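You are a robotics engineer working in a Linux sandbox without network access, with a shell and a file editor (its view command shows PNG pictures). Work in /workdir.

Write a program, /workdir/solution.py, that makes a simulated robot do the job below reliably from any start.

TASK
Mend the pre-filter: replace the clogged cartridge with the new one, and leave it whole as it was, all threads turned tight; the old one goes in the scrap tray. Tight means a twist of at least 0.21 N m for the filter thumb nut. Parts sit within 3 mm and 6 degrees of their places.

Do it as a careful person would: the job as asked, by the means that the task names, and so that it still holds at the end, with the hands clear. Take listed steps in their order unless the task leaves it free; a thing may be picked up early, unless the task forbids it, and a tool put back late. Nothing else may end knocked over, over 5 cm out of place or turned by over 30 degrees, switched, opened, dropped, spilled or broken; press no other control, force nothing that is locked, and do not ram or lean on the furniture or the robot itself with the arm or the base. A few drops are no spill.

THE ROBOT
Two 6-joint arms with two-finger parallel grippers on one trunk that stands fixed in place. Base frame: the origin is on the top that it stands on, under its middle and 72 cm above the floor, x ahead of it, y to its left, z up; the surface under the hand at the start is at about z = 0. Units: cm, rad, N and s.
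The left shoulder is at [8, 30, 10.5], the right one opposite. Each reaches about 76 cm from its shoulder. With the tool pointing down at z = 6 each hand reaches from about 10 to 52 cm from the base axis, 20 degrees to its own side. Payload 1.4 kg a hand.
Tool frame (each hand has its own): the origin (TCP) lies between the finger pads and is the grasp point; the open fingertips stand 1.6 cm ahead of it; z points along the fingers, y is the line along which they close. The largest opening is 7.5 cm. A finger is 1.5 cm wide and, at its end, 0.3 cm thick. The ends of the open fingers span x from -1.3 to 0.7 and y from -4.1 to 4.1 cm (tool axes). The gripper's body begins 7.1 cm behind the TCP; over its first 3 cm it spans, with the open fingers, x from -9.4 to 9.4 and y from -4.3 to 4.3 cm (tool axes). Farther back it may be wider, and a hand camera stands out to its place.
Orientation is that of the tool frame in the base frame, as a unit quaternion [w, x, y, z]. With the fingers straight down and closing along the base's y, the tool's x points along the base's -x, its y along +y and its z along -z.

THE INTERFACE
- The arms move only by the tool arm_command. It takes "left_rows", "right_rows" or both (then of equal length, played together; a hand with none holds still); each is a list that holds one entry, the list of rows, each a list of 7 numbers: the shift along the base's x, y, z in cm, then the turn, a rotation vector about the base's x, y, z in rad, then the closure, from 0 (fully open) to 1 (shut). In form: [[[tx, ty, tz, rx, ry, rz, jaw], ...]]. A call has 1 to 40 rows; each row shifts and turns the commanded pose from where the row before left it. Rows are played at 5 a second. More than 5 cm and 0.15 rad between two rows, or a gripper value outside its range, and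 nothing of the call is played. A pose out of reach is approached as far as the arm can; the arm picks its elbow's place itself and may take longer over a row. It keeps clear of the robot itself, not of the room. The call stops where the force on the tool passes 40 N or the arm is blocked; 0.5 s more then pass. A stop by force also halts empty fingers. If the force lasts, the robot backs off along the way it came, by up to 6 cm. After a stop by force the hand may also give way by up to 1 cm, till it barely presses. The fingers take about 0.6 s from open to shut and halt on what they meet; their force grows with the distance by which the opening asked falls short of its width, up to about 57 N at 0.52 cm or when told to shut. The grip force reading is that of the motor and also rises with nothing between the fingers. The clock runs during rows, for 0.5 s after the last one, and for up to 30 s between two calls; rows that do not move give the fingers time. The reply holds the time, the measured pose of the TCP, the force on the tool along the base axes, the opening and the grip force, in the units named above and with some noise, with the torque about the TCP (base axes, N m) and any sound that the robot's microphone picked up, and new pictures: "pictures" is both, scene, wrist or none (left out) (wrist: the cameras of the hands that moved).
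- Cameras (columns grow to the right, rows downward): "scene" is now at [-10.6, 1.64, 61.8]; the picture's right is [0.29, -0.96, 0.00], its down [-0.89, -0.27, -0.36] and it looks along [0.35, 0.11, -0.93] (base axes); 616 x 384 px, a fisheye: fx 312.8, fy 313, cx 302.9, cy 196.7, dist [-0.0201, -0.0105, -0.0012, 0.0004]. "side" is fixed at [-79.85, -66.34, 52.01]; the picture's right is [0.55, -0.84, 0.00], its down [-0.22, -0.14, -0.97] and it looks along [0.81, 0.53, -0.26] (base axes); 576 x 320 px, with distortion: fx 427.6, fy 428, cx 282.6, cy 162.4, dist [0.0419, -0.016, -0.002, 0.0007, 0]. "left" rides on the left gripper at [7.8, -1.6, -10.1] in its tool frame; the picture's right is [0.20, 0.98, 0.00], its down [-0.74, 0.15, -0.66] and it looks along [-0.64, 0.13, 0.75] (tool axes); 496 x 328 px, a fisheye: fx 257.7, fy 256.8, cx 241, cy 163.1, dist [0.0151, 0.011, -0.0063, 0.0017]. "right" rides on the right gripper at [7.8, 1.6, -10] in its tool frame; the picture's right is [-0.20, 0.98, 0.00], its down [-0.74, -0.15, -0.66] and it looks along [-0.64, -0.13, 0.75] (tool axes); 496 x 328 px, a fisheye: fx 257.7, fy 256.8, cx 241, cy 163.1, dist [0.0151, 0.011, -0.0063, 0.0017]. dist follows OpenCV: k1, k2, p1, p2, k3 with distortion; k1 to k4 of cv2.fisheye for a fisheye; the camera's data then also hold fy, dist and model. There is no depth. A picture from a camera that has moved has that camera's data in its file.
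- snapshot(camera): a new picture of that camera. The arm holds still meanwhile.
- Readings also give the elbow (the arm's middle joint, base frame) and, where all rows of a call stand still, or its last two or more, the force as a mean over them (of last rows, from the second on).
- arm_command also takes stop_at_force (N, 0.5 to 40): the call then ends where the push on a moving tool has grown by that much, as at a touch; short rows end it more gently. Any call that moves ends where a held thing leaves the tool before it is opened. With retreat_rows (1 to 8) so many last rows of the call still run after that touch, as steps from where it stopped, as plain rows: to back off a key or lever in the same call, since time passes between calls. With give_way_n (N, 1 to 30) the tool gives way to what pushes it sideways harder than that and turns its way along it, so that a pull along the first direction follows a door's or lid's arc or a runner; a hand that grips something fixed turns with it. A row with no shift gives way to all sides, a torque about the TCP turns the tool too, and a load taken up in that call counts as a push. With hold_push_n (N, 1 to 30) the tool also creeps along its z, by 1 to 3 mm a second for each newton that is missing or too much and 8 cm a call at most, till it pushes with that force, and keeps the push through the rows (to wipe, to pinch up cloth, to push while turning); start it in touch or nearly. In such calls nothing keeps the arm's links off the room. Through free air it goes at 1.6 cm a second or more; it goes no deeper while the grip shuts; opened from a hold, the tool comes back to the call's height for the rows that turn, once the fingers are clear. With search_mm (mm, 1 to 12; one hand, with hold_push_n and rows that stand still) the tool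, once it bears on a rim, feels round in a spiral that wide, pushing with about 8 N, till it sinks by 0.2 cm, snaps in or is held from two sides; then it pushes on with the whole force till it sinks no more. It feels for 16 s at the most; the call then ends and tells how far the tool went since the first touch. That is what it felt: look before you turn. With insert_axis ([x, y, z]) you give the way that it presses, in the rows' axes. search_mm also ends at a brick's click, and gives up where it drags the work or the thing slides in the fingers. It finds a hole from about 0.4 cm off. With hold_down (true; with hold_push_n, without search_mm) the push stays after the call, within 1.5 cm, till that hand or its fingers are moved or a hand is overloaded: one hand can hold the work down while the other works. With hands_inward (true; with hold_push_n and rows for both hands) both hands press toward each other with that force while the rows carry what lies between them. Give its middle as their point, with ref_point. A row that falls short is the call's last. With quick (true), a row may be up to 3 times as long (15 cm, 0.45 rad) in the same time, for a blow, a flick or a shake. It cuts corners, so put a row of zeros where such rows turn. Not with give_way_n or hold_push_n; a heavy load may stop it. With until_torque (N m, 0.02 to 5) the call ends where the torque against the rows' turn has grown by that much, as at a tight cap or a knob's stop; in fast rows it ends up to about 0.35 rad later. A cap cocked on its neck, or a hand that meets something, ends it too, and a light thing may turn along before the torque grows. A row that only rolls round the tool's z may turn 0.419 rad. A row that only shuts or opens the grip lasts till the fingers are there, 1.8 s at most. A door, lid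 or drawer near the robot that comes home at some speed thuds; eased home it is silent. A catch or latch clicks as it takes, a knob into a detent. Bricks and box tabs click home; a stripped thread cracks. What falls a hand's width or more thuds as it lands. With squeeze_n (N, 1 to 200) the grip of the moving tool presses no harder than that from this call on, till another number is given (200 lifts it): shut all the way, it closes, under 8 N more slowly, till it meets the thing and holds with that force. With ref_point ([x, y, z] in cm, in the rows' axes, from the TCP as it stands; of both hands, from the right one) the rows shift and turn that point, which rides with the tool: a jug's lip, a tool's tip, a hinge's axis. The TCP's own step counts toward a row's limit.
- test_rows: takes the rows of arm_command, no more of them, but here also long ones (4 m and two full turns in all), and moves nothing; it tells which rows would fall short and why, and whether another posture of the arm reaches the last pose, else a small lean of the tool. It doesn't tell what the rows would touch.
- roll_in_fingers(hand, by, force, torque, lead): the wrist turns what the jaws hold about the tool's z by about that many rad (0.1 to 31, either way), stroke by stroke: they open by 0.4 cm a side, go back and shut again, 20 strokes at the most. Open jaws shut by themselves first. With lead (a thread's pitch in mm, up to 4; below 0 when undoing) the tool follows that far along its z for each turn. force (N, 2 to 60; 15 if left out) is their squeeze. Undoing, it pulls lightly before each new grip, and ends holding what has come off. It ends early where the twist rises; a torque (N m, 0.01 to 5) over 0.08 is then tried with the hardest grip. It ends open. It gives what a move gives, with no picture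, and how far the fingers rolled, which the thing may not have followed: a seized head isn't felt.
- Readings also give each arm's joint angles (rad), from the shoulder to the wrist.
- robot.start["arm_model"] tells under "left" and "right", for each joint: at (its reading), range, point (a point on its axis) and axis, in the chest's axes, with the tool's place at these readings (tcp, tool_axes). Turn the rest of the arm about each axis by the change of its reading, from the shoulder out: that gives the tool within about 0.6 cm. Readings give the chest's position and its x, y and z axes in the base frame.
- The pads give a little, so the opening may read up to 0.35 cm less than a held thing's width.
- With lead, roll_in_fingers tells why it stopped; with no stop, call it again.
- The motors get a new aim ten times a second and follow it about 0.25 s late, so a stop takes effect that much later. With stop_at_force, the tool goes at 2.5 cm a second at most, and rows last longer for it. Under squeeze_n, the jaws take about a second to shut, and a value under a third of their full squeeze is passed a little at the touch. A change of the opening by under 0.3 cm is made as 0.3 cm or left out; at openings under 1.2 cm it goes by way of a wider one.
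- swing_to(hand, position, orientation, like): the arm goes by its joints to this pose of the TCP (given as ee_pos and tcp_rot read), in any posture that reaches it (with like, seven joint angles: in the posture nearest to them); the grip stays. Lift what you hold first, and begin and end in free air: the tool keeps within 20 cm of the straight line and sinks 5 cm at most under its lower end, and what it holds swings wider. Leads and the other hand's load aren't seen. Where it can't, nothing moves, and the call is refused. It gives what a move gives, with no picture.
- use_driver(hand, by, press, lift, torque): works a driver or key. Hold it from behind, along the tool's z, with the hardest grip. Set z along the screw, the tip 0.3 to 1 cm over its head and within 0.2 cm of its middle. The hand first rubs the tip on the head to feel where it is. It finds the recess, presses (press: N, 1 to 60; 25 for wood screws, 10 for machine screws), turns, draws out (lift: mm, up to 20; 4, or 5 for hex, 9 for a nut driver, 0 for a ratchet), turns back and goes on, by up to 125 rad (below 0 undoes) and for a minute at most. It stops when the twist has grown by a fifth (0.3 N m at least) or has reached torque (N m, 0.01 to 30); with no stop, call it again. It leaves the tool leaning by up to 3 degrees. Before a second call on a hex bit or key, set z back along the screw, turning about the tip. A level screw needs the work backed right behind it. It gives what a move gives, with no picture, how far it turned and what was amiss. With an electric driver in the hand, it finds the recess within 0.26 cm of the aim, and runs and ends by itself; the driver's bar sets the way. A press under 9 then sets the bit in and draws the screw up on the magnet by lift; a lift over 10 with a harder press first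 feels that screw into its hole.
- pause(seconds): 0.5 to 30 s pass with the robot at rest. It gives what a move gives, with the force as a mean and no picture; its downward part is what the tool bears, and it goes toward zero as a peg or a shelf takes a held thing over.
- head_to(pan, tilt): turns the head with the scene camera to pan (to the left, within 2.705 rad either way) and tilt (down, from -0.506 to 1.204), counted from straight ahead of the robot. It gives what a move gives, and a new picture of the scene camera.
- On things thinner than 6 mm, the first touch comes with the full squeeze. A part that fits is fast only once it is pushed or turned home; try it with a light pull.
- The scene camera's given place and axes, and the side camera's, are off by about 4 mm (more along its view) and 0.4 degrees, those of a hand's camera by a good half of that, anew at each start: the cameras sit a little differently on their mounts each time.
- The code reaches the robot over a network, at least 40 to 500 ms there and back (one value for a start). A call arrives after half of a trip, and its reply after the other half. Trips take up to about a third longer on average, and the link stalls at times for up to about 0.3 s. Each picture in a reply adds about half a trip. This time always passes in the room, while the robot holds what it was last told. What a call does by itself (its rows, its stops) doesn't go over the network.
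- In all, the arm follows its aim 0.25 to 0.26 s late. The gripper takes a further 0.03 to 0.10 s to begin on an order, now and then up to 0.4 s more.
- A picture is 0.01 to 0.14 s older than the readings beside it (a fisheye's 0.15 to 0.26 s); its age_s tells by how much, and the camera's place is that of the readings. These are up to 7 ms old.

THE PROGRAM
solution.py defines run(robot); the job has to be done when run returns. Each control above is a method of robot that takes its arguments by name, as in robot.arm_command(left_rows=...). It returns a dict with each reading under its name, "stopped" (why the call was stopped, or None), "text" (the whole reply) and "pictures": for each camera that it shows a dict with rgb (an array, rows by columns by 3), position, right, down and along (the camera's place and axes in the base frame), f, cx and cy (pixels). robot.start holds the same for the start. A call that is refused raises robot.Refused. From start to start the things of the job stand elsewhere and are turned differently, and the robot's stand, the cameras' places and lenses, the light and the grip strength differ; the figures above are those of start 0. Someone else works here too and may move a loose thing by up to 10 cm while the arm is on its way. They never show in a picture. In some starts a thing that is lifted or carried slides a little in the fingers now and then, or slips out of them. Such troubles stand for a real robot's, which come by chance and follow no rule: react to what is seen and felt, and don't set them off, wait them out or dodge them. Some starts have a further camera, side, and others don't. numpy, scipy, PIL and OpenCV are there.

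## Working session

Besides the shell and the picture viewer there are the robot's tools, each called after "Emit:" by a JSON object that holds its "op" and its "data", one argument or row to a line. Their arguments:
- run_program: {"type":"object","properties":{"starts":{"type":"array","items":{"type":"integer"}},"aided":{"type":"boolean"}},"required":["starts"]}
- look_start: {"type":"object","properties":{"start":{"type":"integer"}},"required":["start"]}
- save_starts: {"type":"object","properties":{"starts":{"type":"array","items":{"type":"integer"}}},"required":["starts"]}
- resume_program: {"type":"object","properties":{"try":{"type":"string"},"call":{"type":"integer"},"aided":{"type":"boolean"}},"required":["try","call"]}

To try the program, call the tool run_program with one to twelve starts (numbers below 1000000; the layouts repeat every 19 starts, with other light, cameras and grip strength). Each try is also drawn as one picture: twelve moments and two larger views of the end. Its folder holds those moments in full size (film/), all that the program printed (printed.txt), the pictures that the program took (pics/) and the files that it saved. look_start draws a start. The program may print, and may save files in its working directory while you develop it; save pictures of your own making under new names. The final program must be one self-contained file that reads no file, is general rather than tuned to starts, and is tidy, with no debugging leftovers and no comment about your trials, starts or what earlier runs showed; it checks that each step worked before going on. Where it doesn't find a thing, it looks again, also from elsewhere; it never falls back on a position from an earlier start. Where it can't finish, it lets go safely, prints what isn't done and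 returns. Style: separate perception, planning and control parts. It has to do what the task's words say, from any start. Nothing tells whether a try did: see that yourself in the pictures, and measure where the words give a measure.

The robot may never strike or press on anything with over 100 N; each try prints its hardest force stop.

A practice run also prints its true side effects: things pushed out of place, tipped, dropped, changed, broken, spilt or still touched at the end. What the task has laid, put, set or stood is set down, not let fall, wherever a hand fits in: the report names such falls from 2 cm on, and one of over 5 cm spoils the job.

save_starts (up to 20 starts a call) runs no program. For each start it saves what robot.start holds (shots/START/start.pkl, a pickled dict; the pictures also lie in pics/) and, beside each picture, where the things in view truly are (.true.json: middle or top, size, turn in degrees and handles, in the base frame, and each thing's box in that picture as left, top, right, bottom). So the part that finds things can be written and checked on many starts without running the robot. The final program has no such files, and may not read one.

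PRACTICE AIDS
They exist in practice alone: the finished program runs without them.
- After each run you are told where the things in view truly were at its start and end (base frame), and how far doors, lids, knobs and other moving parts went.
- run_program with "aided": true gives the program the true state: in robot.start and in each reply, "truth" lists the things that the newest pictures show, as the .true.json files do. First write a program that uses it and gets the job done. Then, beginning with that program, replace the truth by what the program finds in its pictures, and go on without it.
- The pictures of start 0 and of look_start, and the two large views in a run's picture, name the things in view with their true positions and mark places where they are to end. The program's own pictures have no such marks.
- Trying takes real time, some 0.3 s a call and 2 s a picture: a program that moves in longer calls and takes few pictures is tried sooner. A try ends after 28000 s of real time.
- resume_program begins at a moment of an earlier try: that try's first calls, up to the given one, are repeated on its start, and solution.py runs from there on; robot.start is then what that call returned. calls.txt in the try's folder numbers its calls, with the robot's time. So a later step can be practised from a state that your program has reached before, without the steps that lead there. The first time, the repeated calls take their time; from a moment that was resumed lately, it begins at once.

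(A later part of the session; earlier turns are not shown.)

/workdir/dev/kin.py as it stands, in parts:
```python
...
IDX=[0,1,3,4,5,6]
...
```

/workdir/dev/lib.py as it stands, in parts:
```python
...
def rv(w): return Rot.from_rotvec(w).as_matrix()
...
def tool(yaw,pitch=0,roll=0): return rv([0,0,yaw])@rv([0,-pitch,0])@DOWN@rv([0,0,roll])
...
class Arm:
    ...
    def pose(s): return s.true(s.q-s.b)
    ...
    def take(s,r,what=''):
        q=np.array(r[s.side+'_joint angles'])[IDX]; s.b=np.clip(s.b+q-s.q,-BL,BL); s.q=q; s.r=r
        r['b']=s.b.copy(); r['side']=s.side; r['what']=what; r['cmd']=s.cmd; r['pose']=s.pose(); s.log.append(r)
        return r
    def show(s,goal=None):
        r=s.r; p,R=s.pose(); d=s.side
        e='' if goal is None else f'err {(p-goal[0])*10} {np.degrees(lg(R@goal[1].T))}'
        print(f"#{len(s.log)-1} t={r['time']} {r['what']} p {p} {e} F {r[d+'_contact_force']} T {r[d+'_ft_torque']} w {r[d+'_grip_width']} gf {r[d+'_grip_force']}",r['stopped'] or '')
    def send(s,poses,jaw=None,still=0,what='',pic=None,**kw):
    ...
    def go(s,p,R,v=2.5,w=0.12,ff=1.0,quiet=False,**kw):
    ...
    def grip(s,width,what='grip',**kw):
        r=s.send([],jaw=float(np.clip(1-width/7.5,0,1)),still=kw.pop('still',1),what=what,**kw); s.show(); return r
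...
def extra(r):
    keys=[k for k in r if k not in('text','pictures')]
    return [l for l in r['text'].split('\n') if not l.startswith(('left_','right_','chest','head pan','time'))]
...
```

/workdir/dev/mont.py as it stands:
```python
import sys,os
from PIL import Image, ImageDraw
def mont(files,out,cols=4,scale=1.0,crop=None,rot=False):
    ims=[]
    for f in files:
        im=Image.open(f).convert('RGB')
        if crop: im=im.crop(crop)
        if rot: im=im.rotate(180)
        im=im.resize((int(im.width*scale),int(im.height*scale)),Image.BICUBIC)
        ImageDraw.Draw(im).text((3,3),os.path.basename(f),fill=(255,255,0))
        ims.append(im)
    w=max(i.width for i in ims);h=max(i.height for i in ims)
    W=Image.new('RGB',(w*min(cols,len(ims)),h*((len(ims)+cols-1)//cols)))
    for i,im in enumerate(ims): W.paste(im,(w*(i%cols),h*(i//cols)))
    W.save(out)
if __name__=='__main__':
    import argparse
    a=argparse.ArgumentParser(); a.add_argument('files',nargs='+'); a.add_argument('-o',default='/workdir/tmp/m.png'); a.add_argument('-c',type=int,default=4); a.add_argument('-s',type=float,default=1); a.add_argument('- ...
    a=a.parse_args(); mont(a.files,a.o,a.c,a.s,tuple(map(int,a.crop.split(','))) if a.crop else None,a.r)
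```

```bash
cd /workdir && grep -v '^      ' runs/004_start0/printed.txt | cut -c1-230; grep 'rod cap' runs/004_start0/printed.txt; python3 dev/mont.py $(ls runs/004_start0/pics/*left.png | tail -n +2) --crop 100,20,400,260 -s 1.6 -r
```

```text
#1 t=2.0  p [30.04 29.49 19.6 ] err [ 0.4  -0.1  -3.97] [-0.23  0.75 -0.06] F [2.7, 1.2, 1.5] T [0.0, 0.05, -0.02] w 7.5 gf 0.0 
#2 t=5.3  p [14.16  8.44 19.94] err [ 0.55 -0.6  -0.58] [0.1  0.05 0.05] F [1.3, 2.4, -2.3] T [0.03, 0.0, 0.04] w 7.5 gf 0.0 
#3 t=7.0  p [13.99  8.46 16.47] err [-1.06 -0.42 -0.34] [ 0.04  0.23 -0.35] F [-1.5, 3.5, -3.1] T [-0.02, -0.04, 0.01] w 3.79 gf 0.0 
[ 2.97  1.76 -0.09  0.28 -3.64 -3.22]
#4 t=7.8  p [14.01  8.52 16.49] err [-0.93  0.18 -0.08] [ 0.1   0.26 -0.27] F [-0.9, -0.3, -0.8] T [-0.04, 0.0, -0.07] w 3.79 gf 0.1 
[ 1.57  0.94 -0.08  2.27 -3.63 -3.21]
#5 t=9.1  p [14.03  8.47 15.29] err [-0.69 -0.33 -2.06] [0.35 0.28 0.13] F [0.6, -3.8, 1.7] T [0.05, 0.07, 0.0] w 3.79 gf 0.1 
[ 0.95  5.83  3.6  -2.1  -2.63  3.16]
#6 t=10.1  p [14.03  8.46 15.31] err [-0.69 -0.35 -1.87] [0.34 0.28 0.13] F [0.0, -0.2, -1.9] T [-0.06, 0.03, 0.05] w 3.79 gf 0.0 
[ 0.95  5.84  2.79 -1.49 -2.63  3.16]
#7 t=11.3  p [14.01  8.64 14.18] err [-0.86  1.42 -1.21] [ 0.46  0.32 -0.15] F [0.1, -2.8, 1.6] T [0.09, 0.03, -0.01] w 3.79 gf 0.0 
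[ 0.2   1.86  4.64  2.84 -2.63 -2.58]
#8 t=12.2  p [14.13  8.45 14.33] err [ 0.27 -0.52  0.31] [-0.08  0.13 -0.05] F [-0.6, 0.7, -1.3] T [0.02, 0.01, -0.01] w 3.79 gf 0.1 
[-1.8   1.87 -3.17  0.85 -2.63 -2.58]
#10 t=15.2 grip p [14.15  8.41 14.37]  F [0.0, 1.1, 0.3] T [-0.04, 0.02, -0.04] w 1.69 gf 21.3 
["left joints allow a turn about the tool's z of: [2.094, -2.094]"]
#11 t=16.5  p [14.12  8.39 14.7 ] err [ 0.17 -1.05  1.  ] [-0.18 -0.02  0.16] F [0.8, 0.4, -2.0] T [-0.08, 0.01, -0.01] w 1.69 gf 21.1 
["left joints allow a turn about the tool's z of: [2.094, -2.094]", 'heard: pop'] [0.05, 1.88, -1.91]
#12 t=18.3  p [14.09  8.48 15.09] err [-0.11 -0.2   0.85] [-0.07  0.01  0.05] F [1.2, 0.2, -2.0] T [-0.03, 0.04, 0.0] w 1.69 gf 21.1 
["left joints allow a turn about the tool's z of: [2.094, -2.094]"] [0.29, 1.02, -2.13]
#13 t=20.2  p [14.08  8.52 15.47] err [-0.22  0.19 -0.27] [ 0.09  0.07 -0.07] F [-0.8, 2.9, -2.6] T [-0.04, 0.02, 0.0] w 1.69 gf 21.7 
["left joints allow a turn about the tool's z of: [2.094, -2.094]"] [-0.22, 3.55, -2.6]
#14 t=22.1  p [14.01  8.56 15.95] err [-0.9   0.63 -0.46] [ 0.2   0.11 -0.24] F [-1.2, 3.2, -3.1] T [-0.02, 0.01, 0.01] w 1.69 gf 21.1 
["left joints allow a turn about the tool's z of: [2.094, -2.094]"] [0.04, 3.13, -2.4]
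#15 t=23.9  p [14.08  8.63 16.53] err [-0.21  1.27  0.31] [ 0.25  0.13 -0.27] F [-1.7, 3.0, -2.8] T [-0.01, 0.02, 0.06] w 1.69 gf 21.5 
["left joints allow a turn about the tool's z of: [2.094, -2.094]"] [-1.76, 2.77, -2.68]
#16 t=26.6  p [28.   13.88 14.08] err [ 0.03 -1.24  0.81] [ 0.04 -0.16 -0.03] F [-4.1, 2.0, -2.2] T [0.04, 0.06, -0.05] w 1.69 gf 21.0 
#17 t=28.9  p [27.89 14.08  2.93] err [-1.1   0.82 -0.71] [ 0.14 -0.04  0.2 ] F [-0.5, 0.3, 1.6] T [-0.01, 0.03, -0.03] w 1.69 gf 21.2 
#18 t=31.6  p [27.84 14.11  2.05] err [-1.62  1.06  8.5 ] [0.21 0.05 0.49] F [-0.3, 0.5, 2.6] T [-0.03, -0.01, 0.01] w 1.69 gf 21.3 stopped in row 10 (left hand): the force on the tool changed by as much as was asked; the commande
["left joints allow a turn about the tool's z of: [2.094, -2.094]", "stopped in row 10 (left hand): the force on the tool changed by as much as was asked; the commanded pose now lies on the row's line, as far along as the tool got
#19 t=32.8  p [27.84 14.11  2.05]  F [-1.0, 0.3, 0.3] T [-0.08, 0.0, -0.05] w 1.69 gf 21.3 
#20 t=34.0 grip p [27.86 14.13  2.05]  F [-0.8, 0.5, 1.0] T [-0.07, -0.08, -0.03] w 3.99 gf 0.1 
#21 t=35.6  p [27.75 14.22  5.67] err [-2.46  2.16 -3.33] [ 1.25  1.21 -0.01] F [-0.5, -1.0, -2.5] T [-0.03, -0.06, 0.01] w 3.99 gf 0.0 
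#22 t=37.7  p [27.96 14.33 15.64] err [-0.35  3.33 -3.56] [0.88 0.77 0.21] F [-3.1, 2.3, -3.3] T [0.03, -0.04, 0.04] w 3.99 gf 0.0 
#23 t=40.4  p [14.12  8.7  16.01] err [0.2  2.01 0.13] [0.67 0.03 0.46] F [1.7, 0.4, -2.6] T [0.01, -0.04, 0.02] w 4.89 gf 0.1 
#24 t=41.9  p [14.    9.   12.91] err [-1.01  5.02 -0.43] [1.27 0.23 0.3 ] F [1.4, -2.5, 2.0] T [0.02, -0.01, 0.06] w 4.89 gf 0.1 
[-1.24  0.91  4.96 16.49  3.38  3.58]
#25 t=42.9  p [14.04  8.87 12.96] err [-0.56  3.7   0.08] [1.   0.14 0.29] F [-0.5, 0.9, -2.1] T [0.05, -0.02, 0.0] w 4.89 gf 0.1 
[-1.24  1.71  1.15 14.51  3.38  3.58]
#26 t=44.6 grip p [13.99  8.8  12.95]  F [0.1, 0.1, -0.5] T [0.05, 0.03, 0.01] w 2.83 gf 26.2 
#27 t=105.0 roll_in_fingers p [14.21  8.92 12.73]  F [-0.5, 0.7, -0.3] T [-0.01, -0.02, 0.01] w 4.42 gf 0.0 
['fingers rolled: -6.004', 'strokes: 6']
#29 t=156.3 roll_in_fingers p [14.33  8.47 12.7 ]  F [-0.4, 0.6, 0.4] T [0.03, 0.02, -0.02] w 4.23 gf 0.1 
['fingers rolled: -6.004', 'strokes: 5']
#31 t=195.8 roll_in_fingers p [14.55  8.06 12.71]  F [0.4, -0.8, 0.3] T [-0.01, 0.08, 0.05] w 4.21 gf 0.0 
['fingers rolled: -6.004', 'strokes: 4']
real 538.3649652004242
      rod cap [14.1, 8.5, 13.3] yaw -145.0 tilt 0 [12.4, 14.1]
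      rod cap [14.1, 8.5, 13.6] yaw -145.0 tilt 0 [12.7, 14.4]
      rod cap [14.1, 8.6, 14.0] yaw -146.0 tilt 0 [13.1, 14.8]
      rod cap [14.0, 8.6, 14.3] yaw -146.0 tilt 0 [13.5, 15.2]
      rod cap [14.0, 8.7, 14.8] yaw -146.0 tilt 0 [14.0, 15.7]
      rod cap [14.0, 8.7, 15.4] yaw -146.0 tilt 1 [14.5, 16.2]
      rod cap [27.7, 14.1, 0.9] yaw -111.0 tilt 0 [0.0, 1.7]
      rod cap [27.7, 14.1, 0.9] yaw -111.0 tilt 0 [0.0, 1.7]
      rod cap [27.7, 14.1, 0.9] yaw -111.0 tilt 0 [0.0, 1.7]
      rod cap [27.7, 14.1, 0.9] yaw -111.0 tilt 0 [0.0, 1.7]
      rod cap [27.7, 14.1, 0.9] yaw -111.0 tilt 0 [0.0, 1.7]
      rod cap [27.7, 14.1, 0.9] yaw -111.0 tilt 0 [0.0, 1.7]
```

View /workdir/tmp/m.png

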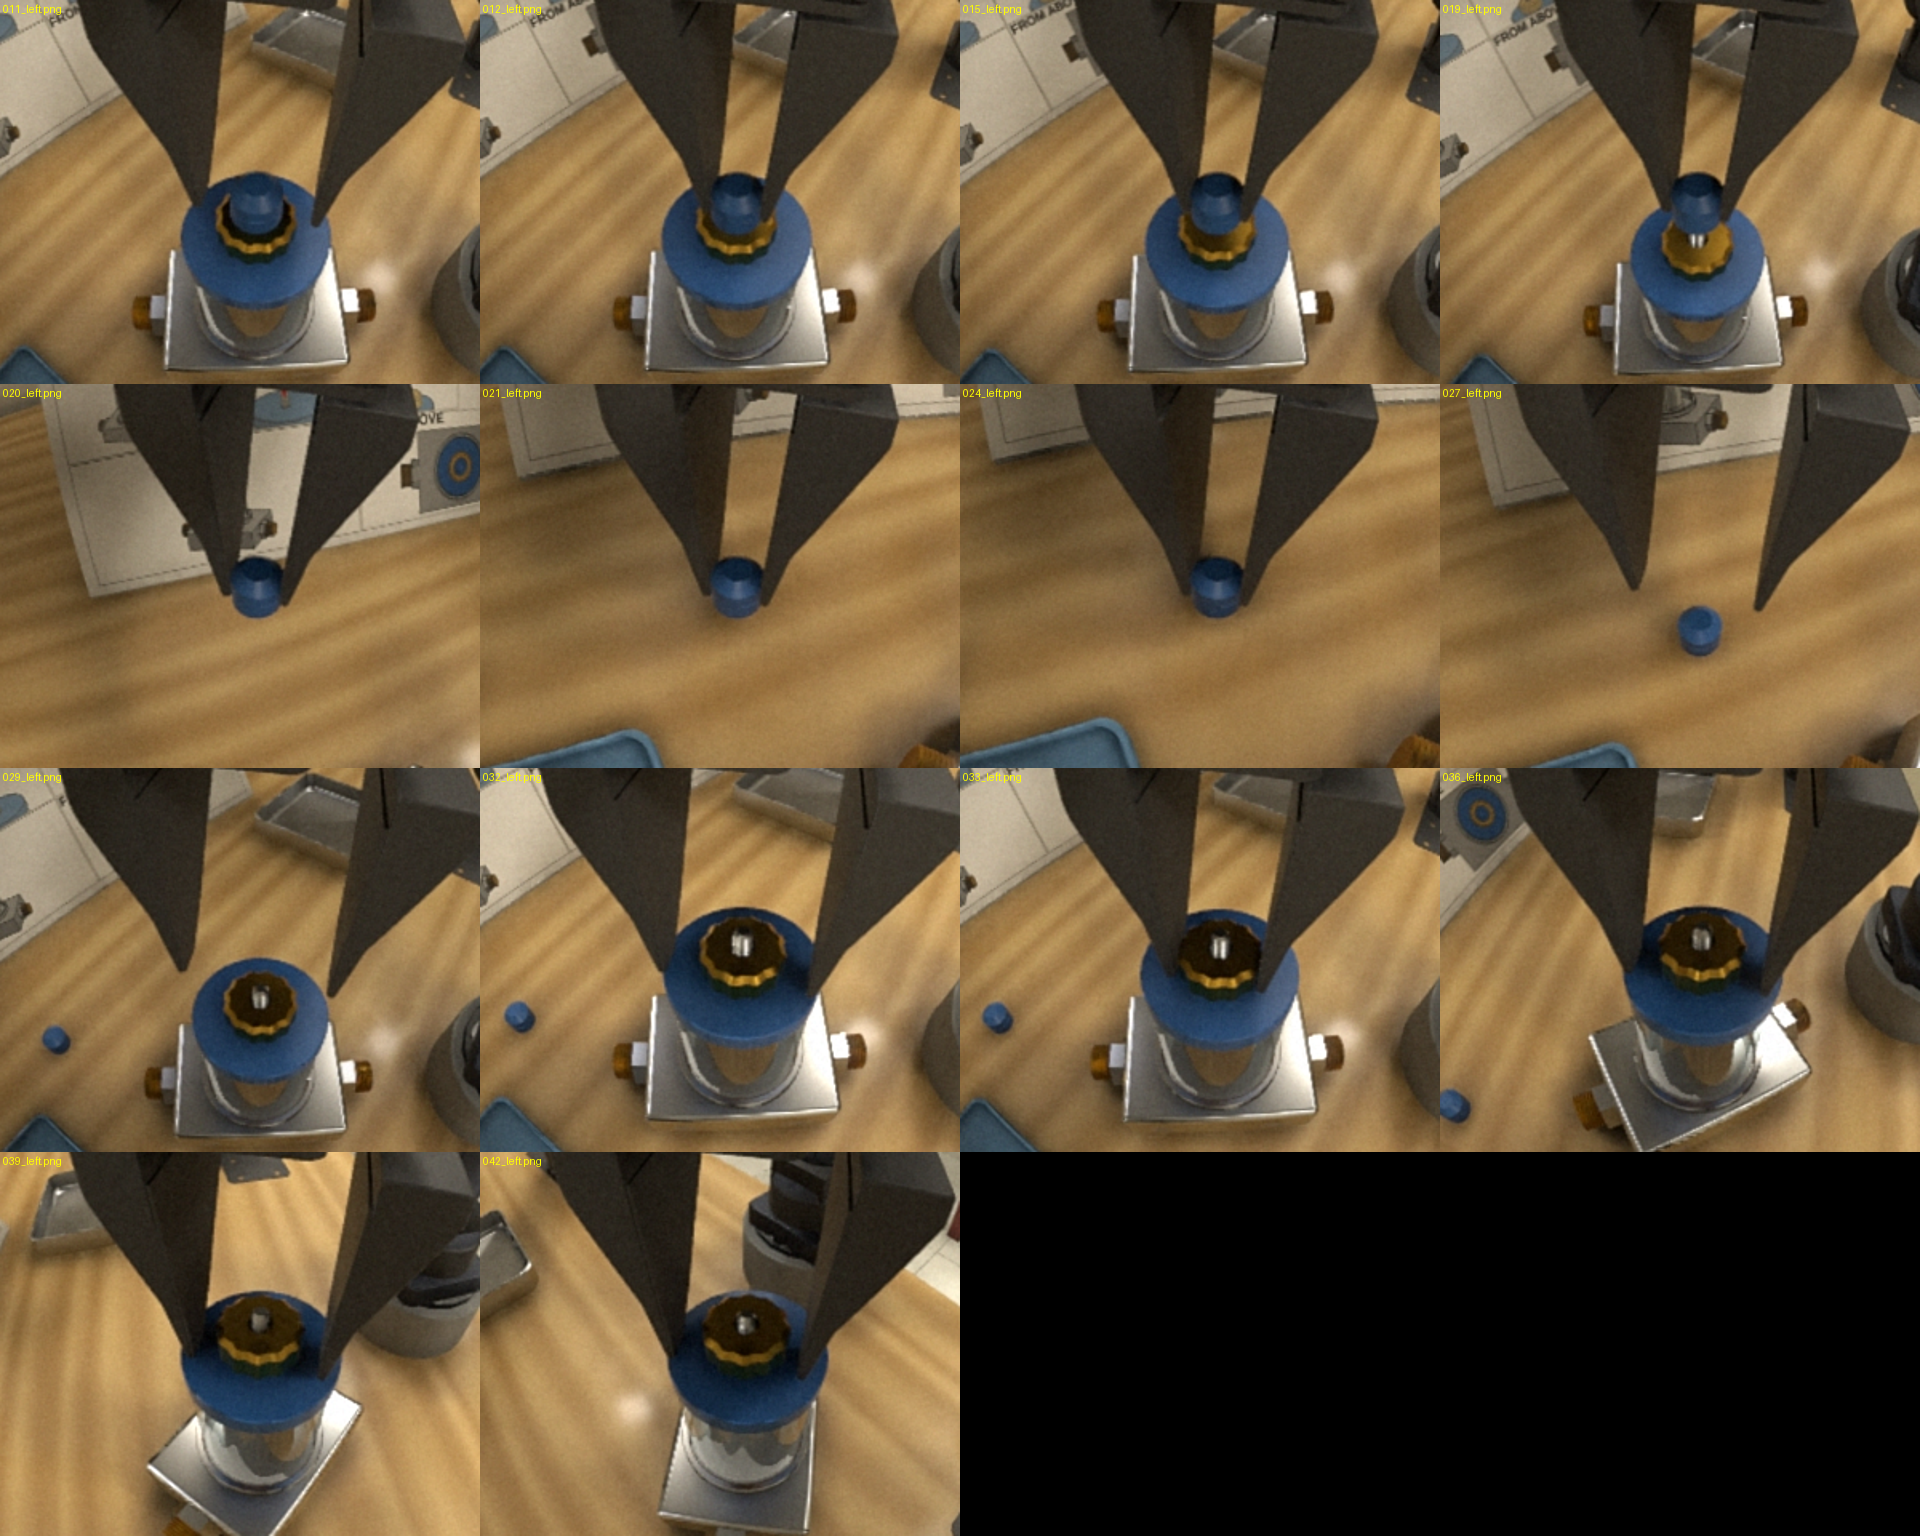

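```bash
cd /workdir && grep 'stopped in' runs/004_start0/printed.txt | head -1; ls -l --time-style=full-iso runs/003_start*/{solution.py,log.pkl,film.png} runs/004_start0/{solution.py,log.pkl}; cat runs/004_start0/calls.txt | tail -12; python3 -c "
import pickle
log=pickle.load(open('runs/004_start0/log.pkl','rb'))
print(log[27]['text']); print(log[18]['text'])
for i in (26,27,29,31): print(log[i]['left_joint angles'],log[i]['left_ee_pos'])
"
```

```text
#18 t=31.6  p [27.84 14.11  2.05] err [-1.62  1.06  8.5 ] [0.21 0.05 0.49] F [-0.3, 0.5, 2.6] T [-0.03, -0.01, 0.01] w 1.69 gf 21.3 stopped in row 10 (left hand): the force on the tool changed by as much as was asked; the commanded pose now lies on the row's line, as far along as the tool got
-rw-r--r-- 1 agent agent  1506229 1970-01-01 00:00:00.000000000 +0000 runs/003_start0/film.png
-rw-r--r-- 1 agent agent 18737087 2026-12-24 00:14:21.596068734 +0000 runs/003_start0/log.pkl
-rw-r--r-- 1 agent agent     2729 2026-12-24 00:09:45.163097011 +0000 runs/003_start0/solution.py
-rw-r--r-- 1 agent agent  1497540 1970-01-01 00:00:00.000000000 +0000 runs/003_start17/film.png
-rw-r--r-- 1 agent agent 18734157 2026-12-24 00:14:24.204068616 +0000 runs/003_start17/log.pkl
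-rw-r--r-- 1 agent agent     2729 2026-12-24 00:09:47.658212623 +0000 runs/003_start17/solution.py
-rw-r--r-- 1 agent agent  1511310 1970-01-01 00:00:00.000000000 +0000 runs/003_start2/film.png
-rw-r--r-- 1 agent agent 18737209 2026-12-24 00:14:53.200067314 +0000 runs/003_start2/log.pkl
-rw-r--r-- 1 agent agent     2729 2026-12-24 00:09:52.326706323 +0000 runs/003_start2/solution.py
-rw-r--r-- 1 agent agent  9236160 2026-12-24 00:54:54.615959469 +0000 runs/004_start0/log.pkl
-rw-r--r-- 1 agent agent     1710 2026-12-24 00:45:54.959199351 +0000 runs/004_start0/solution.py
21 35.6 s arm_command
22 37.7 s arm_command
23 40.4 s arm_command
24 41.9 s arm_command
25 42.9 s arm_command
26 44.6 s arm_command
27 105.0 s roll_in_fingers
28 105.1 s snapshot
29 156.3 s roll_in_fingers
30 156.4 s snapshot
31 195.8 s roll_in_fingers
32 195.9 s snapshot
time: 105.0
left_ee_pos: [13.95, 7.37, 13.1]
left_tcp_rot: [0.034, 0.73, 0.683, -0.007]
left_contact_force: [-0.5, 0.7, -0.3]
left_mean force: [-0.37, 0.57, -0.16]
left_ft_torque: [-0.01, -0.02, 0.01]
left_grip_width: 4.42
left_grip_force: 0.0
left_joint angles: [1.307, -0.028, 0.0, 1.822, 1.281, 1.59, -0.332]
left_elbow: [6.29, 28.8, 36.9]
right_ee_pos: [39.8, -29.47, 12.52]
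right_tcp_rot: [-0.004, 0.003, 1.0, 0.006]
right_contact_force: [-0.4, 0.4, -0.1]
right_mean force: [-0.13, -0.02, 0.12]
right_ft_torque: [0.0, 0.03, 0.0]
right_grip_width: 7.5
right_grip_force: 0.0
right_joint angles: [0.009, 0.44, 0.0, 1.286, 1.424, 1.559, 0.014]
right_elbow: [19.29, -29.89, 34.4]
chest position: [0.01, -0.01, 10.52]
chest axes: [[1.0, 0.0, 0.0], [0.0, 1.0, 0.0], [0.0, 0.0, 1.0]]
head pan, tilt: [0.295, 1.201]
fingers rolled: -6.004
strokes: 6
time: 31.6
left_ee_pos: [27.89, 13.32, 2.09]
left_tcp_rot: [0.024, 0.314, 0.949, 0.011]
left_contact_force: [-0.3, 0.5, 2.6]
left_ft_torque: [-0.03, -0.01, 0.01]
left_grip_width: 1.69
left_grip_force: 21.3
left_joint angles: [0.668, 0.223, 0.0, 1.995, 0.885, 1.607, 0.028]
left_elbow: [12.1, 25.1, 36.22]
right_ee_pos: [39.81, -29.46, 12.53]
right_tcp_rot: [-0.004, 0.003, 1.0, 0.006]
right_contact_force: [0.3, -0.3, 0.5]
right_ft_torque: [0.02, -0.02, -0.03]
right_grip_width: 7.5
right_grip_force: 0.0
right_joint angles: [0.009, 0.44, 0.0, 1.286, 1.424, 1.559, 0.014]
right_elbow: [19.29, -29.89, 34.4]
left joints allow a turn about the tool's z of: [2.094, -2.094]
chest position: [0.01, -0.01, 10.52]
chest axes: [[1.0, 0.0, 0.0], [0.0, 1.0, 0.0], [0.0, 0.0, 1.0]]
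head pan, tilt: [0.295, 1.201]
stopped in row 10 (left hand): the force on the tool changed by as much as was asked; the commanded pose now lies on the row's line, as far along as the tool got
[1.255, 0.012, 0.0, 1.78, 1.314, 1.595, 0.016] [13.79, 7.32, 13.22]
[1.307, -0.028, 0.0, 1.822, 1.281, 1.59, -0.332] [13.95, 7.37, 13.1]
[1.374, -0.038, 0.0, 1.834, 1.288, 1.604, -0.689] [14.0, 6.96, 13.16]
[1.433, -0.082, 0.0, 1.878, 1.288, 1.625, -1.105] [14.15, 6.44, 13.32]
```

```bash
cd /workdir/dev && cat >> lib.py <<'EOF'
def T(r): return {x['name']:x for x in r.get('truth',[]) if 'centre' in x}
def brief(r,*names):
    t=T(r); print('      ',' | '.join(f"{n.split()[-1]} {t[n]['centre']} {t[n].get('yaw')} t{t[n].get('tilt')}" for n in names if n in t),[l for l in extra(r) if 'allow' not in l])
Z=np.array([0,0,1.])
def resume(robot,path):
    n=None; old=pickle.load(open(path,'rb'))
    for i,r in enumerate(old):
        if abs(r['time']-robot.start['time'])<0.051 and 'cmd' in r: n=i
    log=old[:n+1]
    class Rb: start=old[0]
    A=Arm(Rb,'left',log); A.robot=robot; r=log[-1]; A.cmd=r['cmd']; A.b=r['b']; A.q=np.array(r['left_joint angles'])[IDX]; A.r=r; A.jaw=r.get('jaw',0.)
    return A,log
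EOF
sed -i "s/r\['b'\]=s.b.copy();/r['b']=s.b.copy(); r['jaw']=s.jaw;/" lib.py
cd /workdir; cat > solution.py <<'EOF'
import sys; sys.path.insert(0,'/workdir/dev')
from lib import *
NUT='filter thumb nut';BASE='water filter base';COVER='filter cover';BAR='filter barrel';SEAL='cartridge seal';OLD='clogged cartridge';NEW='new cartridge';CAP='rod cap'
def J(w): return float(np.clip(1-w/7.5,0,1))
def run(robot):
    log=[robot.start]; t0=time.time()
    o=np.array(T(robot.start)[BASE]['centre'])*[1,1,0]
    A=Arm(robot,'left',log); A.x=np.load('/workdir/dev/cal_start%d.npy'%(0 if o[0]<15 else 2))
    def AZ(p): return np.arctan2(p[1]-30,p[0]-6)
    def roll(a,jaws,n=10,dz=0,**kw):
        p,R=A.cmd; ax=R[:,2]; rows=[]
        for j in jaws[0]: rows.append([0,0,0,0,0,0,j])
        j=jaws[0][-1]
        for k in range(n): rows.append([0,0,0,*(ax*a/n),j])
        for j in jaws[1]: rows.append([0,0,0,0,0,0,j])
        r=robot.arm_command(left_rows=[[[float(x) for x in a] for a in rows]],**kw); A.cmd=(p,rv(ax*a)@R); A.jaw=j; A.take(r,'roll'); A.show(); return r
    try:
        az=AZ(o); R=tool(az)
        A.go([30,29.5,20],tool(0,0.4))
        A.go(o+20*Z,tool(az,0.3))
        A.go(o+16.5*Z,R,jaw=0.5)
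        A.go(o+14.4*Z,R); A.go(o+14.4*Z,R)
        r=A.grip(1.45,still=3)
        r=A.go(o+16.5*Z,R,v=0.5); brief(r,CAP,BASE)
        s=np.array([30,21,0.])
        A.go(s+14*Z,tool(AZ(s))); A.go(s+3*Z,tool(AZ(s)))
        A.go(s+1.85*Z,tool(AZ(s)),v=0.3)
        r=A.grip(4,still=2); brief(r,CAP)
        A.go(s+16*Z,tool(AZ(s)))
        A.go(o+16*Z,R,jaw=J(4))
        r=A.go(o+13.05*Z,R); r=A.go(o+13.05*Z,R)
        z=13.05
        r=roll(1.95,([J(4)],[]),5)
        for i in range(34):
            r=roll(-3.9,([J(2.65)]*2,[])); brief(r,NUT,BASE,COVER)
            z0=T(r)[NUT]['centre'][2]
            if i>=5 and i%2==1:
                p,Rc=A.cmd
                r=A.send([(p+0.7*Z,Rc)],still=1,what='pull'); A.show(); brief(r,NUT,BASE)
                if T(r)[NUT]['centre'][2]>z0+0.15: break
                r=A.send([(p,Rc)])
            r=roll(3.9,([J(3.8)]*2,[]))
            p,Rc=A.cmd; t=T(r)[NUT]['centre']; e=np.array([t[0],t[1],t[2]+1.35])-A.pose()[0]
            if np.abs(e).max()>0.1: A.send([(p+0.7*e,Rc)])
    finally:
        pickle.dump(log,open('log.pkl','wb')); print('real',time.time()-t0)
EOF
```

```text
(no output)
```

Emit:
{"op": "run_program", "data": {
  "starts": [0,2],
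  "aided": true
}}

```text
start 0: the program ran to its end; ended at 293 s after 145 calls; force stops 0; side effects: filter nut is still touched; picture: runs/005_start0/film.png
truly, at the start (base frame, cm): water filter base middle [14.1, 8.5, 6.6], turned -145.0 degrees; new cartridge middle [19.8, 23.6, 3.5], turned -91.0 degrees; filter barrel middle [14.1, 8.5, 6.6], turned -145.0 degrees; filter cover middle [14.1, 8.5, 10.3], turned -145.0 degrees; filter thumb nut middle [14.1, 8.5, 11.7], turned -145.0 degrees; rod cap middle [14.1, 8.5, 13.3], turned -145.0 degrees; clogged cartridge middle [14.1, 8.5, 6.0], turned -145.0 degrees; scrap tray top [22.9, -19.2, 0.4], turned -92.0 degrees; scrap tray middle [22.9, -19.2, 1.3], turned -92.0 degrees; blue cartridge tray middle [19.8, 23.6, 1.1], turned -91.0 degrees; water filter leaflet middle [45.7, -0.5, 13.3], turned -99.0 degrees; flat batteries drawer middle [67.7, 18.8, 30.4], slid to 0.0 (shut 0.0, open 9.0); massager frame middle [22.5, -34.0, -16.2], turned -90.0 degrees; toothbrush station base middle [20.5, 23.0, -18.0], turned -90.0 degrees; spare pegs drawer middle [67.7, 9.6, 30.4], slid to 0.0 (shut 0.0, open 9.0); odds and ends drawer middle [67.7, -8.8, 30.4], slid to 0.0 (shut 0.0, open 9.0)
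truly, at the end (base frame, cm): water filter base middle [11.6, 6.1, 7.0], turned -63.0 degrees; new cartridge middle [19.8, 23.6, 3.5], turned -91.0 degrees; filter barrel middle [11.5, 6.2, 7.1], turned -64.0 degrees; filter cover middle [11.7, 5.8, 10.8], turned -72.0 degrees; filter thumb nut middle [11.7, 5.6, 12.7], turned -159.0 degrees; rod cap middle [29.8, 21.0, 0.9], turned -97.0 degrees; clogged cartridge middle [11.5, 6.2, 6.5], turned -59.0 degrees; scrap tray top [22.9, -19.2, 0.4], turned -92.0 degrees; blue cartridge tray middle [19.8, 23.6, 1.1], turned -91.0 degrees; scrap tray middle [22.9, -19.2, 1.3], turned -92.0 degrees; water filter leaflet middle [45.7, -0.5, 13.3], turned -99.0 degrees; massager frame middle [22.5, -34.0, -16.2], turned -90.0 degrees; toothbrush station base middle [20.5, 23.0, -18.0], turned -90.0 degrees; lantern base middle [21.5, -7.0, -17.8], turned -90.0 degrees; odds and ends drawer middle [67.7, -8.8, 30.4], slid to 0.0 (shut 0.0, open 9.0); rechargeable battery middle [66.3, -10.5, 38.1], turned 90.0 degrees
truly, parts that move: flat batteries drawer slides from 0 (shut) to 90 (open) mm: 0 at the start, 0 to 0 on the way, 0 at the end; spare pegs drawer slides from 0 (shut) to 90 (open) mm: 0 at the start, 0 to 0 on the way, 0 at the end; odds and ends drawer slides from 0 (shut) to 90 (open) mm: 0 at the start, 0 to 0 on the way, 0 at the end
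gf 36.5 
       nut [11.0, 8.2, 12.8] 161.0 t7 | base [11.1, 8.2, 6.6] -108.0 t0 | cover [11.1, 8.2, 10.4] -116.0 t0 []
#123 t=249.3 roll p [10.94  8.46 13.64]  F [0.6, -2.9, 1.2] T [-0.12, -0.12, 0.01] w 3.76 gf 0.2 
#125 t=253.2 roll p [10.63  8.46 13.76]  F [1.8, -0.5, 3.5] T [0.09, 0.04, -0.04] w 2.92 gf 30.7 
       nut [11.0, 8.3, 12.5] -49.0 t8 | base [11.1, 8.2, 6.6] -108.0 t0 | cover [11.0, 8.3, 10.4] -116.0 t0 []
#126 t=254.2 pull p [10.83  8.43 13.78]  F [1.6, -0.6, -3.3] T [0.0, 0.08, -0.02] w 2.92 gf 31.1 
       nut [11.0, 8.3, 12.4] -42.0 t8 | base [11.1, 8.2, 6.6] -108.0 t0 []
#128 t=258.4 roll p [11.31  8.55 13.57]  F [-0.7, -2.7, 0.7] T [-0.06, -0.04, -0.01] w 3.83 gf 0.0 
#130 t=262.4 roll p [10.45  8.27 13.77]  F [1.2, -1.1, 4.2] T [0.09, 0.04, -0.03] w 2.77 gf 11.3 
       nut [11.0, 8.2, 12.5] 100.0 t9 | base [11.1, 8.2, 6.6] -108.0 t0 | cover [11.0, 8.3, 10.4] -116.0 t0 []
#131 t=265.9 roll p [10.8   8.25 13.76]  F [0.8, -2.8, 2.5] T [-0.06, 0.01, 0.04] w 3.76 gf 0.0 
#133 t=270.2 roll p [10.61  8.39 13.77]  F [2.0, -0.1, 4.2] T [0.12, 0.06, -0.01] w 2.76 gf 16.5 
       nut [11.0, 8.3, 12.4] -126.0 t9 | base [11.1, 8.2, 6.6] -108.0 t0 | cover [11.0, 8.3, 10.4] -116.0 t0 []
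#134 t=271.2 pull p [10.81  8.38 13.78]  F [2.8, -0.2, -2.8] T [0.09, 0.03, -0.03] w 2.76 gf 16.5 
       nut [11.0, 8.3, 12.4] -118.0 t8 | base [11.1, 8.2, 6.6] -108.0 t0 []
#136 t=275.4 roll p [10.98  8.26 13.65]  F [1.4, -2.7, 1.6] T [-0.03, 0.04, 0.0] w 3.76 gf 0.0 
#138 t=280.0 roll p [ 9.76  8.98 13.76]  F [-0.1, -0.2, 0.8] T [0.01, -0.03, 0.02] w 2.77 gf 0.2 stopped in row 10 (left hand): the held thing left the tool; the commanded pose is now the measured one
       nut [11.4, 6.7, 12.3] -131.0 t0 | base [11.4, 6.7, 6.6] -63.0 t0 | cover [11.4, 6.8, 10.4] -72.0 t0 ['stopped in row 10 (left hand): the held thing left the tool; the commanded pose is now the measured one']
#139 t=283.1 roll p [10.71  9.88 13.79]  F [1.9, -1.7, 1.9] T [-0.04, 0.06, -0.02] w 3.76 gf 0.1 
#141 t=287.1 roll p [ 9.02  8.32 13.78]  F [-0.7, -0.8, 1.6] T [-0.02, 0.02, -0.02] w 2.67 gf 0.0 
       nut [11.4, 6.7, 12.3] 171.0 t0 | base [11.4, 6.7, 6.6] -63.0 t0 | cover [11.4, 6.7, 10.4] -72.0 t0 []
#142 t=288.4 pull p [ 9.01  8.05 13.87]  F [-0.8, 0.5, -1.7] T [-0.04, 0.04, -0.08] w 2.67 gf 0.1 
       nut [11.4, 6.7, 12.3] 171.0 t0 | base [11.4, 6.7, 6.6] -63.0 t0 []
#144 t=292.5 roll p [11.79  9.98 14.32]  F [4.2, 4.4, 5.9] T [-0.33, 0.07, 0.08] w 3.7 gf 0.0 
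real 777.0120642185211

start 2: the program ran to its end; ended at 320 s after 144 calls; force stops 0; side effects: none; picture: runs/005_start2/film.png
truly, at the start (base frame, cm): water filter base middle [17.2, 9.6, 6.6], turned -61.0 degrees; new cartridge middle [20.5, 30.0, 3.5], turned -90.0 degrees; filter barrel middle [17.2, 9.6, 6.6], turned -61.0 degrees; filter cover middle [17.2, 9.6, 10.3], turned -61.0 degrees; filter thumb nut middle [17.2, 9.6, 11.7], turned -61.0 degrees; rod cap middle [17.2, 9.6, 13.3], turned -61.0 degrees; clogged cartridge middle [17.2, 9.6, 6.0], turned -61.0 degrees; scrap tray top [20.5, -20.0, 0.4], turned -90.0 degrees; blue cartridge tray middle [20.5, 30.0, 1.1], turned -90.0 degrees; scrap tray middle [20.5, -20.0, 1.3], turned -90.0 degrees; water filter leaflet middle [47.5, 0.4, 13.3], turned -85.0 degrees; flat batteries drawer middle [67.7, 18.8, 30.4], slid to 0.0 (shut 0.0, open 9.0); massager frame middle [22.5, -34.0, -16.2], turned -90.0 degrees; toothbrush station base middle [20.5, 23.0, -18.0], turned -90.0 degrees; spare pegs drawer middle [67.7, 9.6, 30.4], slid to 0.0 (shut 0.0, open 9.0); odds and ends drawer middle [67.7, -8.8, 30.4], slid to 0.0 (shut 0.0, open 9.0)
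truly, at the end (base frame, cm): water filter base middle [17.9, 10.6, 6.6], turned -44.0 degrees; new cartridge middle [20.5, 30.0, 3.5], turned -90.0 degrees; filter barrel middle [17.8, 10.6, 6.6], turned -46.0 degrees; filter cover middle [17.8, 10.6, 10.4], turned -45.0 degrees; filter thumb nut middle [17.9, 10.6, 12.3], turned 9.0 degrees; rod cap middle [29.7, 21.2, 0.9], turned -20.0 degrees; clogged cartridge middle [17.8, 10.6, 6.0], turned -45.0 degrees; scrap tray top [20.5, -20.0, 0.4], turned -90.0 degrees; blue cartridge tray middle [20.5, 30.0, 1.1], turned -90.0 degrees; scrap tray middle [20.5, -20.0, 1.3], turned -90.0 degrees; water filter leaflet middle [47.5, 0.4, 13.3], turned -85.0 degrees; toothbrush station base middle [20.5, 23.0, -18.0], turned -90.0 degrees; massager frame middle [22.5, -34.0, -16.2], turned -90.0 degrees; lantern base middle [21.5, -7.0, -17.8], turned -90.0 degrees; odds and ends drawer middle [67.7, -8.8, 30.4], slid to 0.0 (shut 0.0, open 9.0); rechargeable battery middle [66.3, -10.5, 38.1], turned 90.0 degrees
truly, parts that move: flat batteries drawer slides from 0 (shut) to 90 (open) mm: 0 at the start, 0 to 0 on the way, 0 at the end; spare pegs drawer slides from 0 (shut) to 90 (open) mm: 0 at the start, 0 to 0 on the way, 0 at the end; odds and ends drawer slides from 0 (shut) to 90 (open) mm: 0 at the start, 0 to 0 on the way, 0 at the end
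 3.84 gf 0.1 
#124 t=281.2 roll p [14.89 11.55 13.77]  F [-4.7, -3.1, 3.7] T [0.0, -0.08, -0.1] w 2.6 gf 0.0 
       nut [18.0, 10.7, 12.3] 119.0 t1 | base [17.9, 10.6, 6.6] -44.0 t1 | cover [17.9, 10.7, 10.4] -46.0 t1 []
#125 t=282.4 pull p [15.03 11.37 13.79]  F [-6.0, -2.4, 0.4] T [-0.02, -0.04, -0.08] w 2.6 gf 0.0 
       nut [18.0, 10.7, 12.3] 119.0 t1 | base [17.9, 10.7, 6.6] -44.0 t1 []
#127 t=286.9 roll p [18.64 12.71 14.1 ]  F [4.7, 1.5, 4.8] T [-0.11, 0.04, 0.1] w 3.78 gf 0.1 
#129 t=292.0 roll p [15.73  9.19 13.11]  F [-0.4, -0.8, 0.7] T [0.0, 0.01, 0.03] w 2.69 gf 0.1 stopped in row 12 (left hand): the held thing left the tool; the commanded pose is now the measured one
       nut [17.9, 10.6, 12.3] 174.0 t0 | base [17.9, 10.6, 6.6] -44.0 t0 | cover [17.8, 10.6, 10.4] -45.0 t0 ['stopped in row 12 (left hand): the held thing left the tool; the commanded pose is now the measured one']
#130 t=295.4 roll p [15.86  9.66 13.17]  F [0.1, -2.2, 2.4] T [0.02, 0.05, 0.0] w 3.79 gf 0.0 
#132 t=299.8 roll p [19.12  8.17 13.75]  F [5.4, -2.7, 1.3] T [-0.1, 0.0, -0.1] w 2.58 gf 0.1 
       nut [17.9, 10.6, 12.3] -132.0 t0 | base [17.9, 10.6, 6.6] -44.0 t0 | cover [17.9, 10.6, 10.4] -45.0 t0 []
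#133 t=300.9 pull p [19.25  8.21 13.74]  F [4.1, -1.4, -3.3] T [-0.13, -0.05, -0.04] w 2.56 gf 0.0 
       nut [17.9, 10.6, 12.3] -132.0 t0 | base [17.9, 10.6, 6.6] -44.0 t0 []
#135 t=305.3 roll p [17.01 10.08 13.45]  F [0.0, -0.3, 0.9] T [-0.04, 0.07, 0.05] w 3.77 gf 0.9 
#137 t=307.8 roll p [17.01 10.67 13.45]  F [-2.3, -1.1, 0.1] T [0.06, 0.01, -0.04] w 2.67 gf 2.0 stopped in row 3 (left hand): the held thing left the tool; the commanded pose is now the measured one
       nut [17.9, 10.6, 12.3] -138.0 t0 | base [17.9, 10.6, 6.6] -44.0 t0 | cover [17.9, 10.6, 10.4] -45.0 t0 ['stopped in row 3 (left hand): the held thing left the tool; the commanded pose is now the measured one']
#138 t=309.4 roll p [16.93 10.59 13.43]  F [0.3, -0.9, 1.5] T [-0.05, 0.02, 0.05] w 3.77 gf 0.0 
#140 t=313.7 roll p [18.33 11.03 13.52]  F [4.6, 0.0, 2.6] T [-0.05, -0.02, -0.04] w 2.67 gf 2.5 
       nut [17.8, 10.6, 12.3] 83.0 t0 | base [17.9, 10.6, 6.6] -44.0 t0 | cover [17.8, 10.6, 10.4] -45.0 t0 []
#141 t=314.9 pull p [18.27 11.11 13.59]  F [3.8, 2.7, -0.8] T [0.01, -0.06, -0.04] w 2.67 gf 3.1 
       nut [17.9, 10.6, 12.3] 90.0 t0 | base [17.9, 10.6, 6.6] -44.0 t0 []
#143 t=319.2 roll p [17.29 10.39 13.54]  F [1.9, -1.2, 2.4] T [-0.05, 0.05, 0.0] w 3.77 gf 0.0 
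real 815.2900493144989
```

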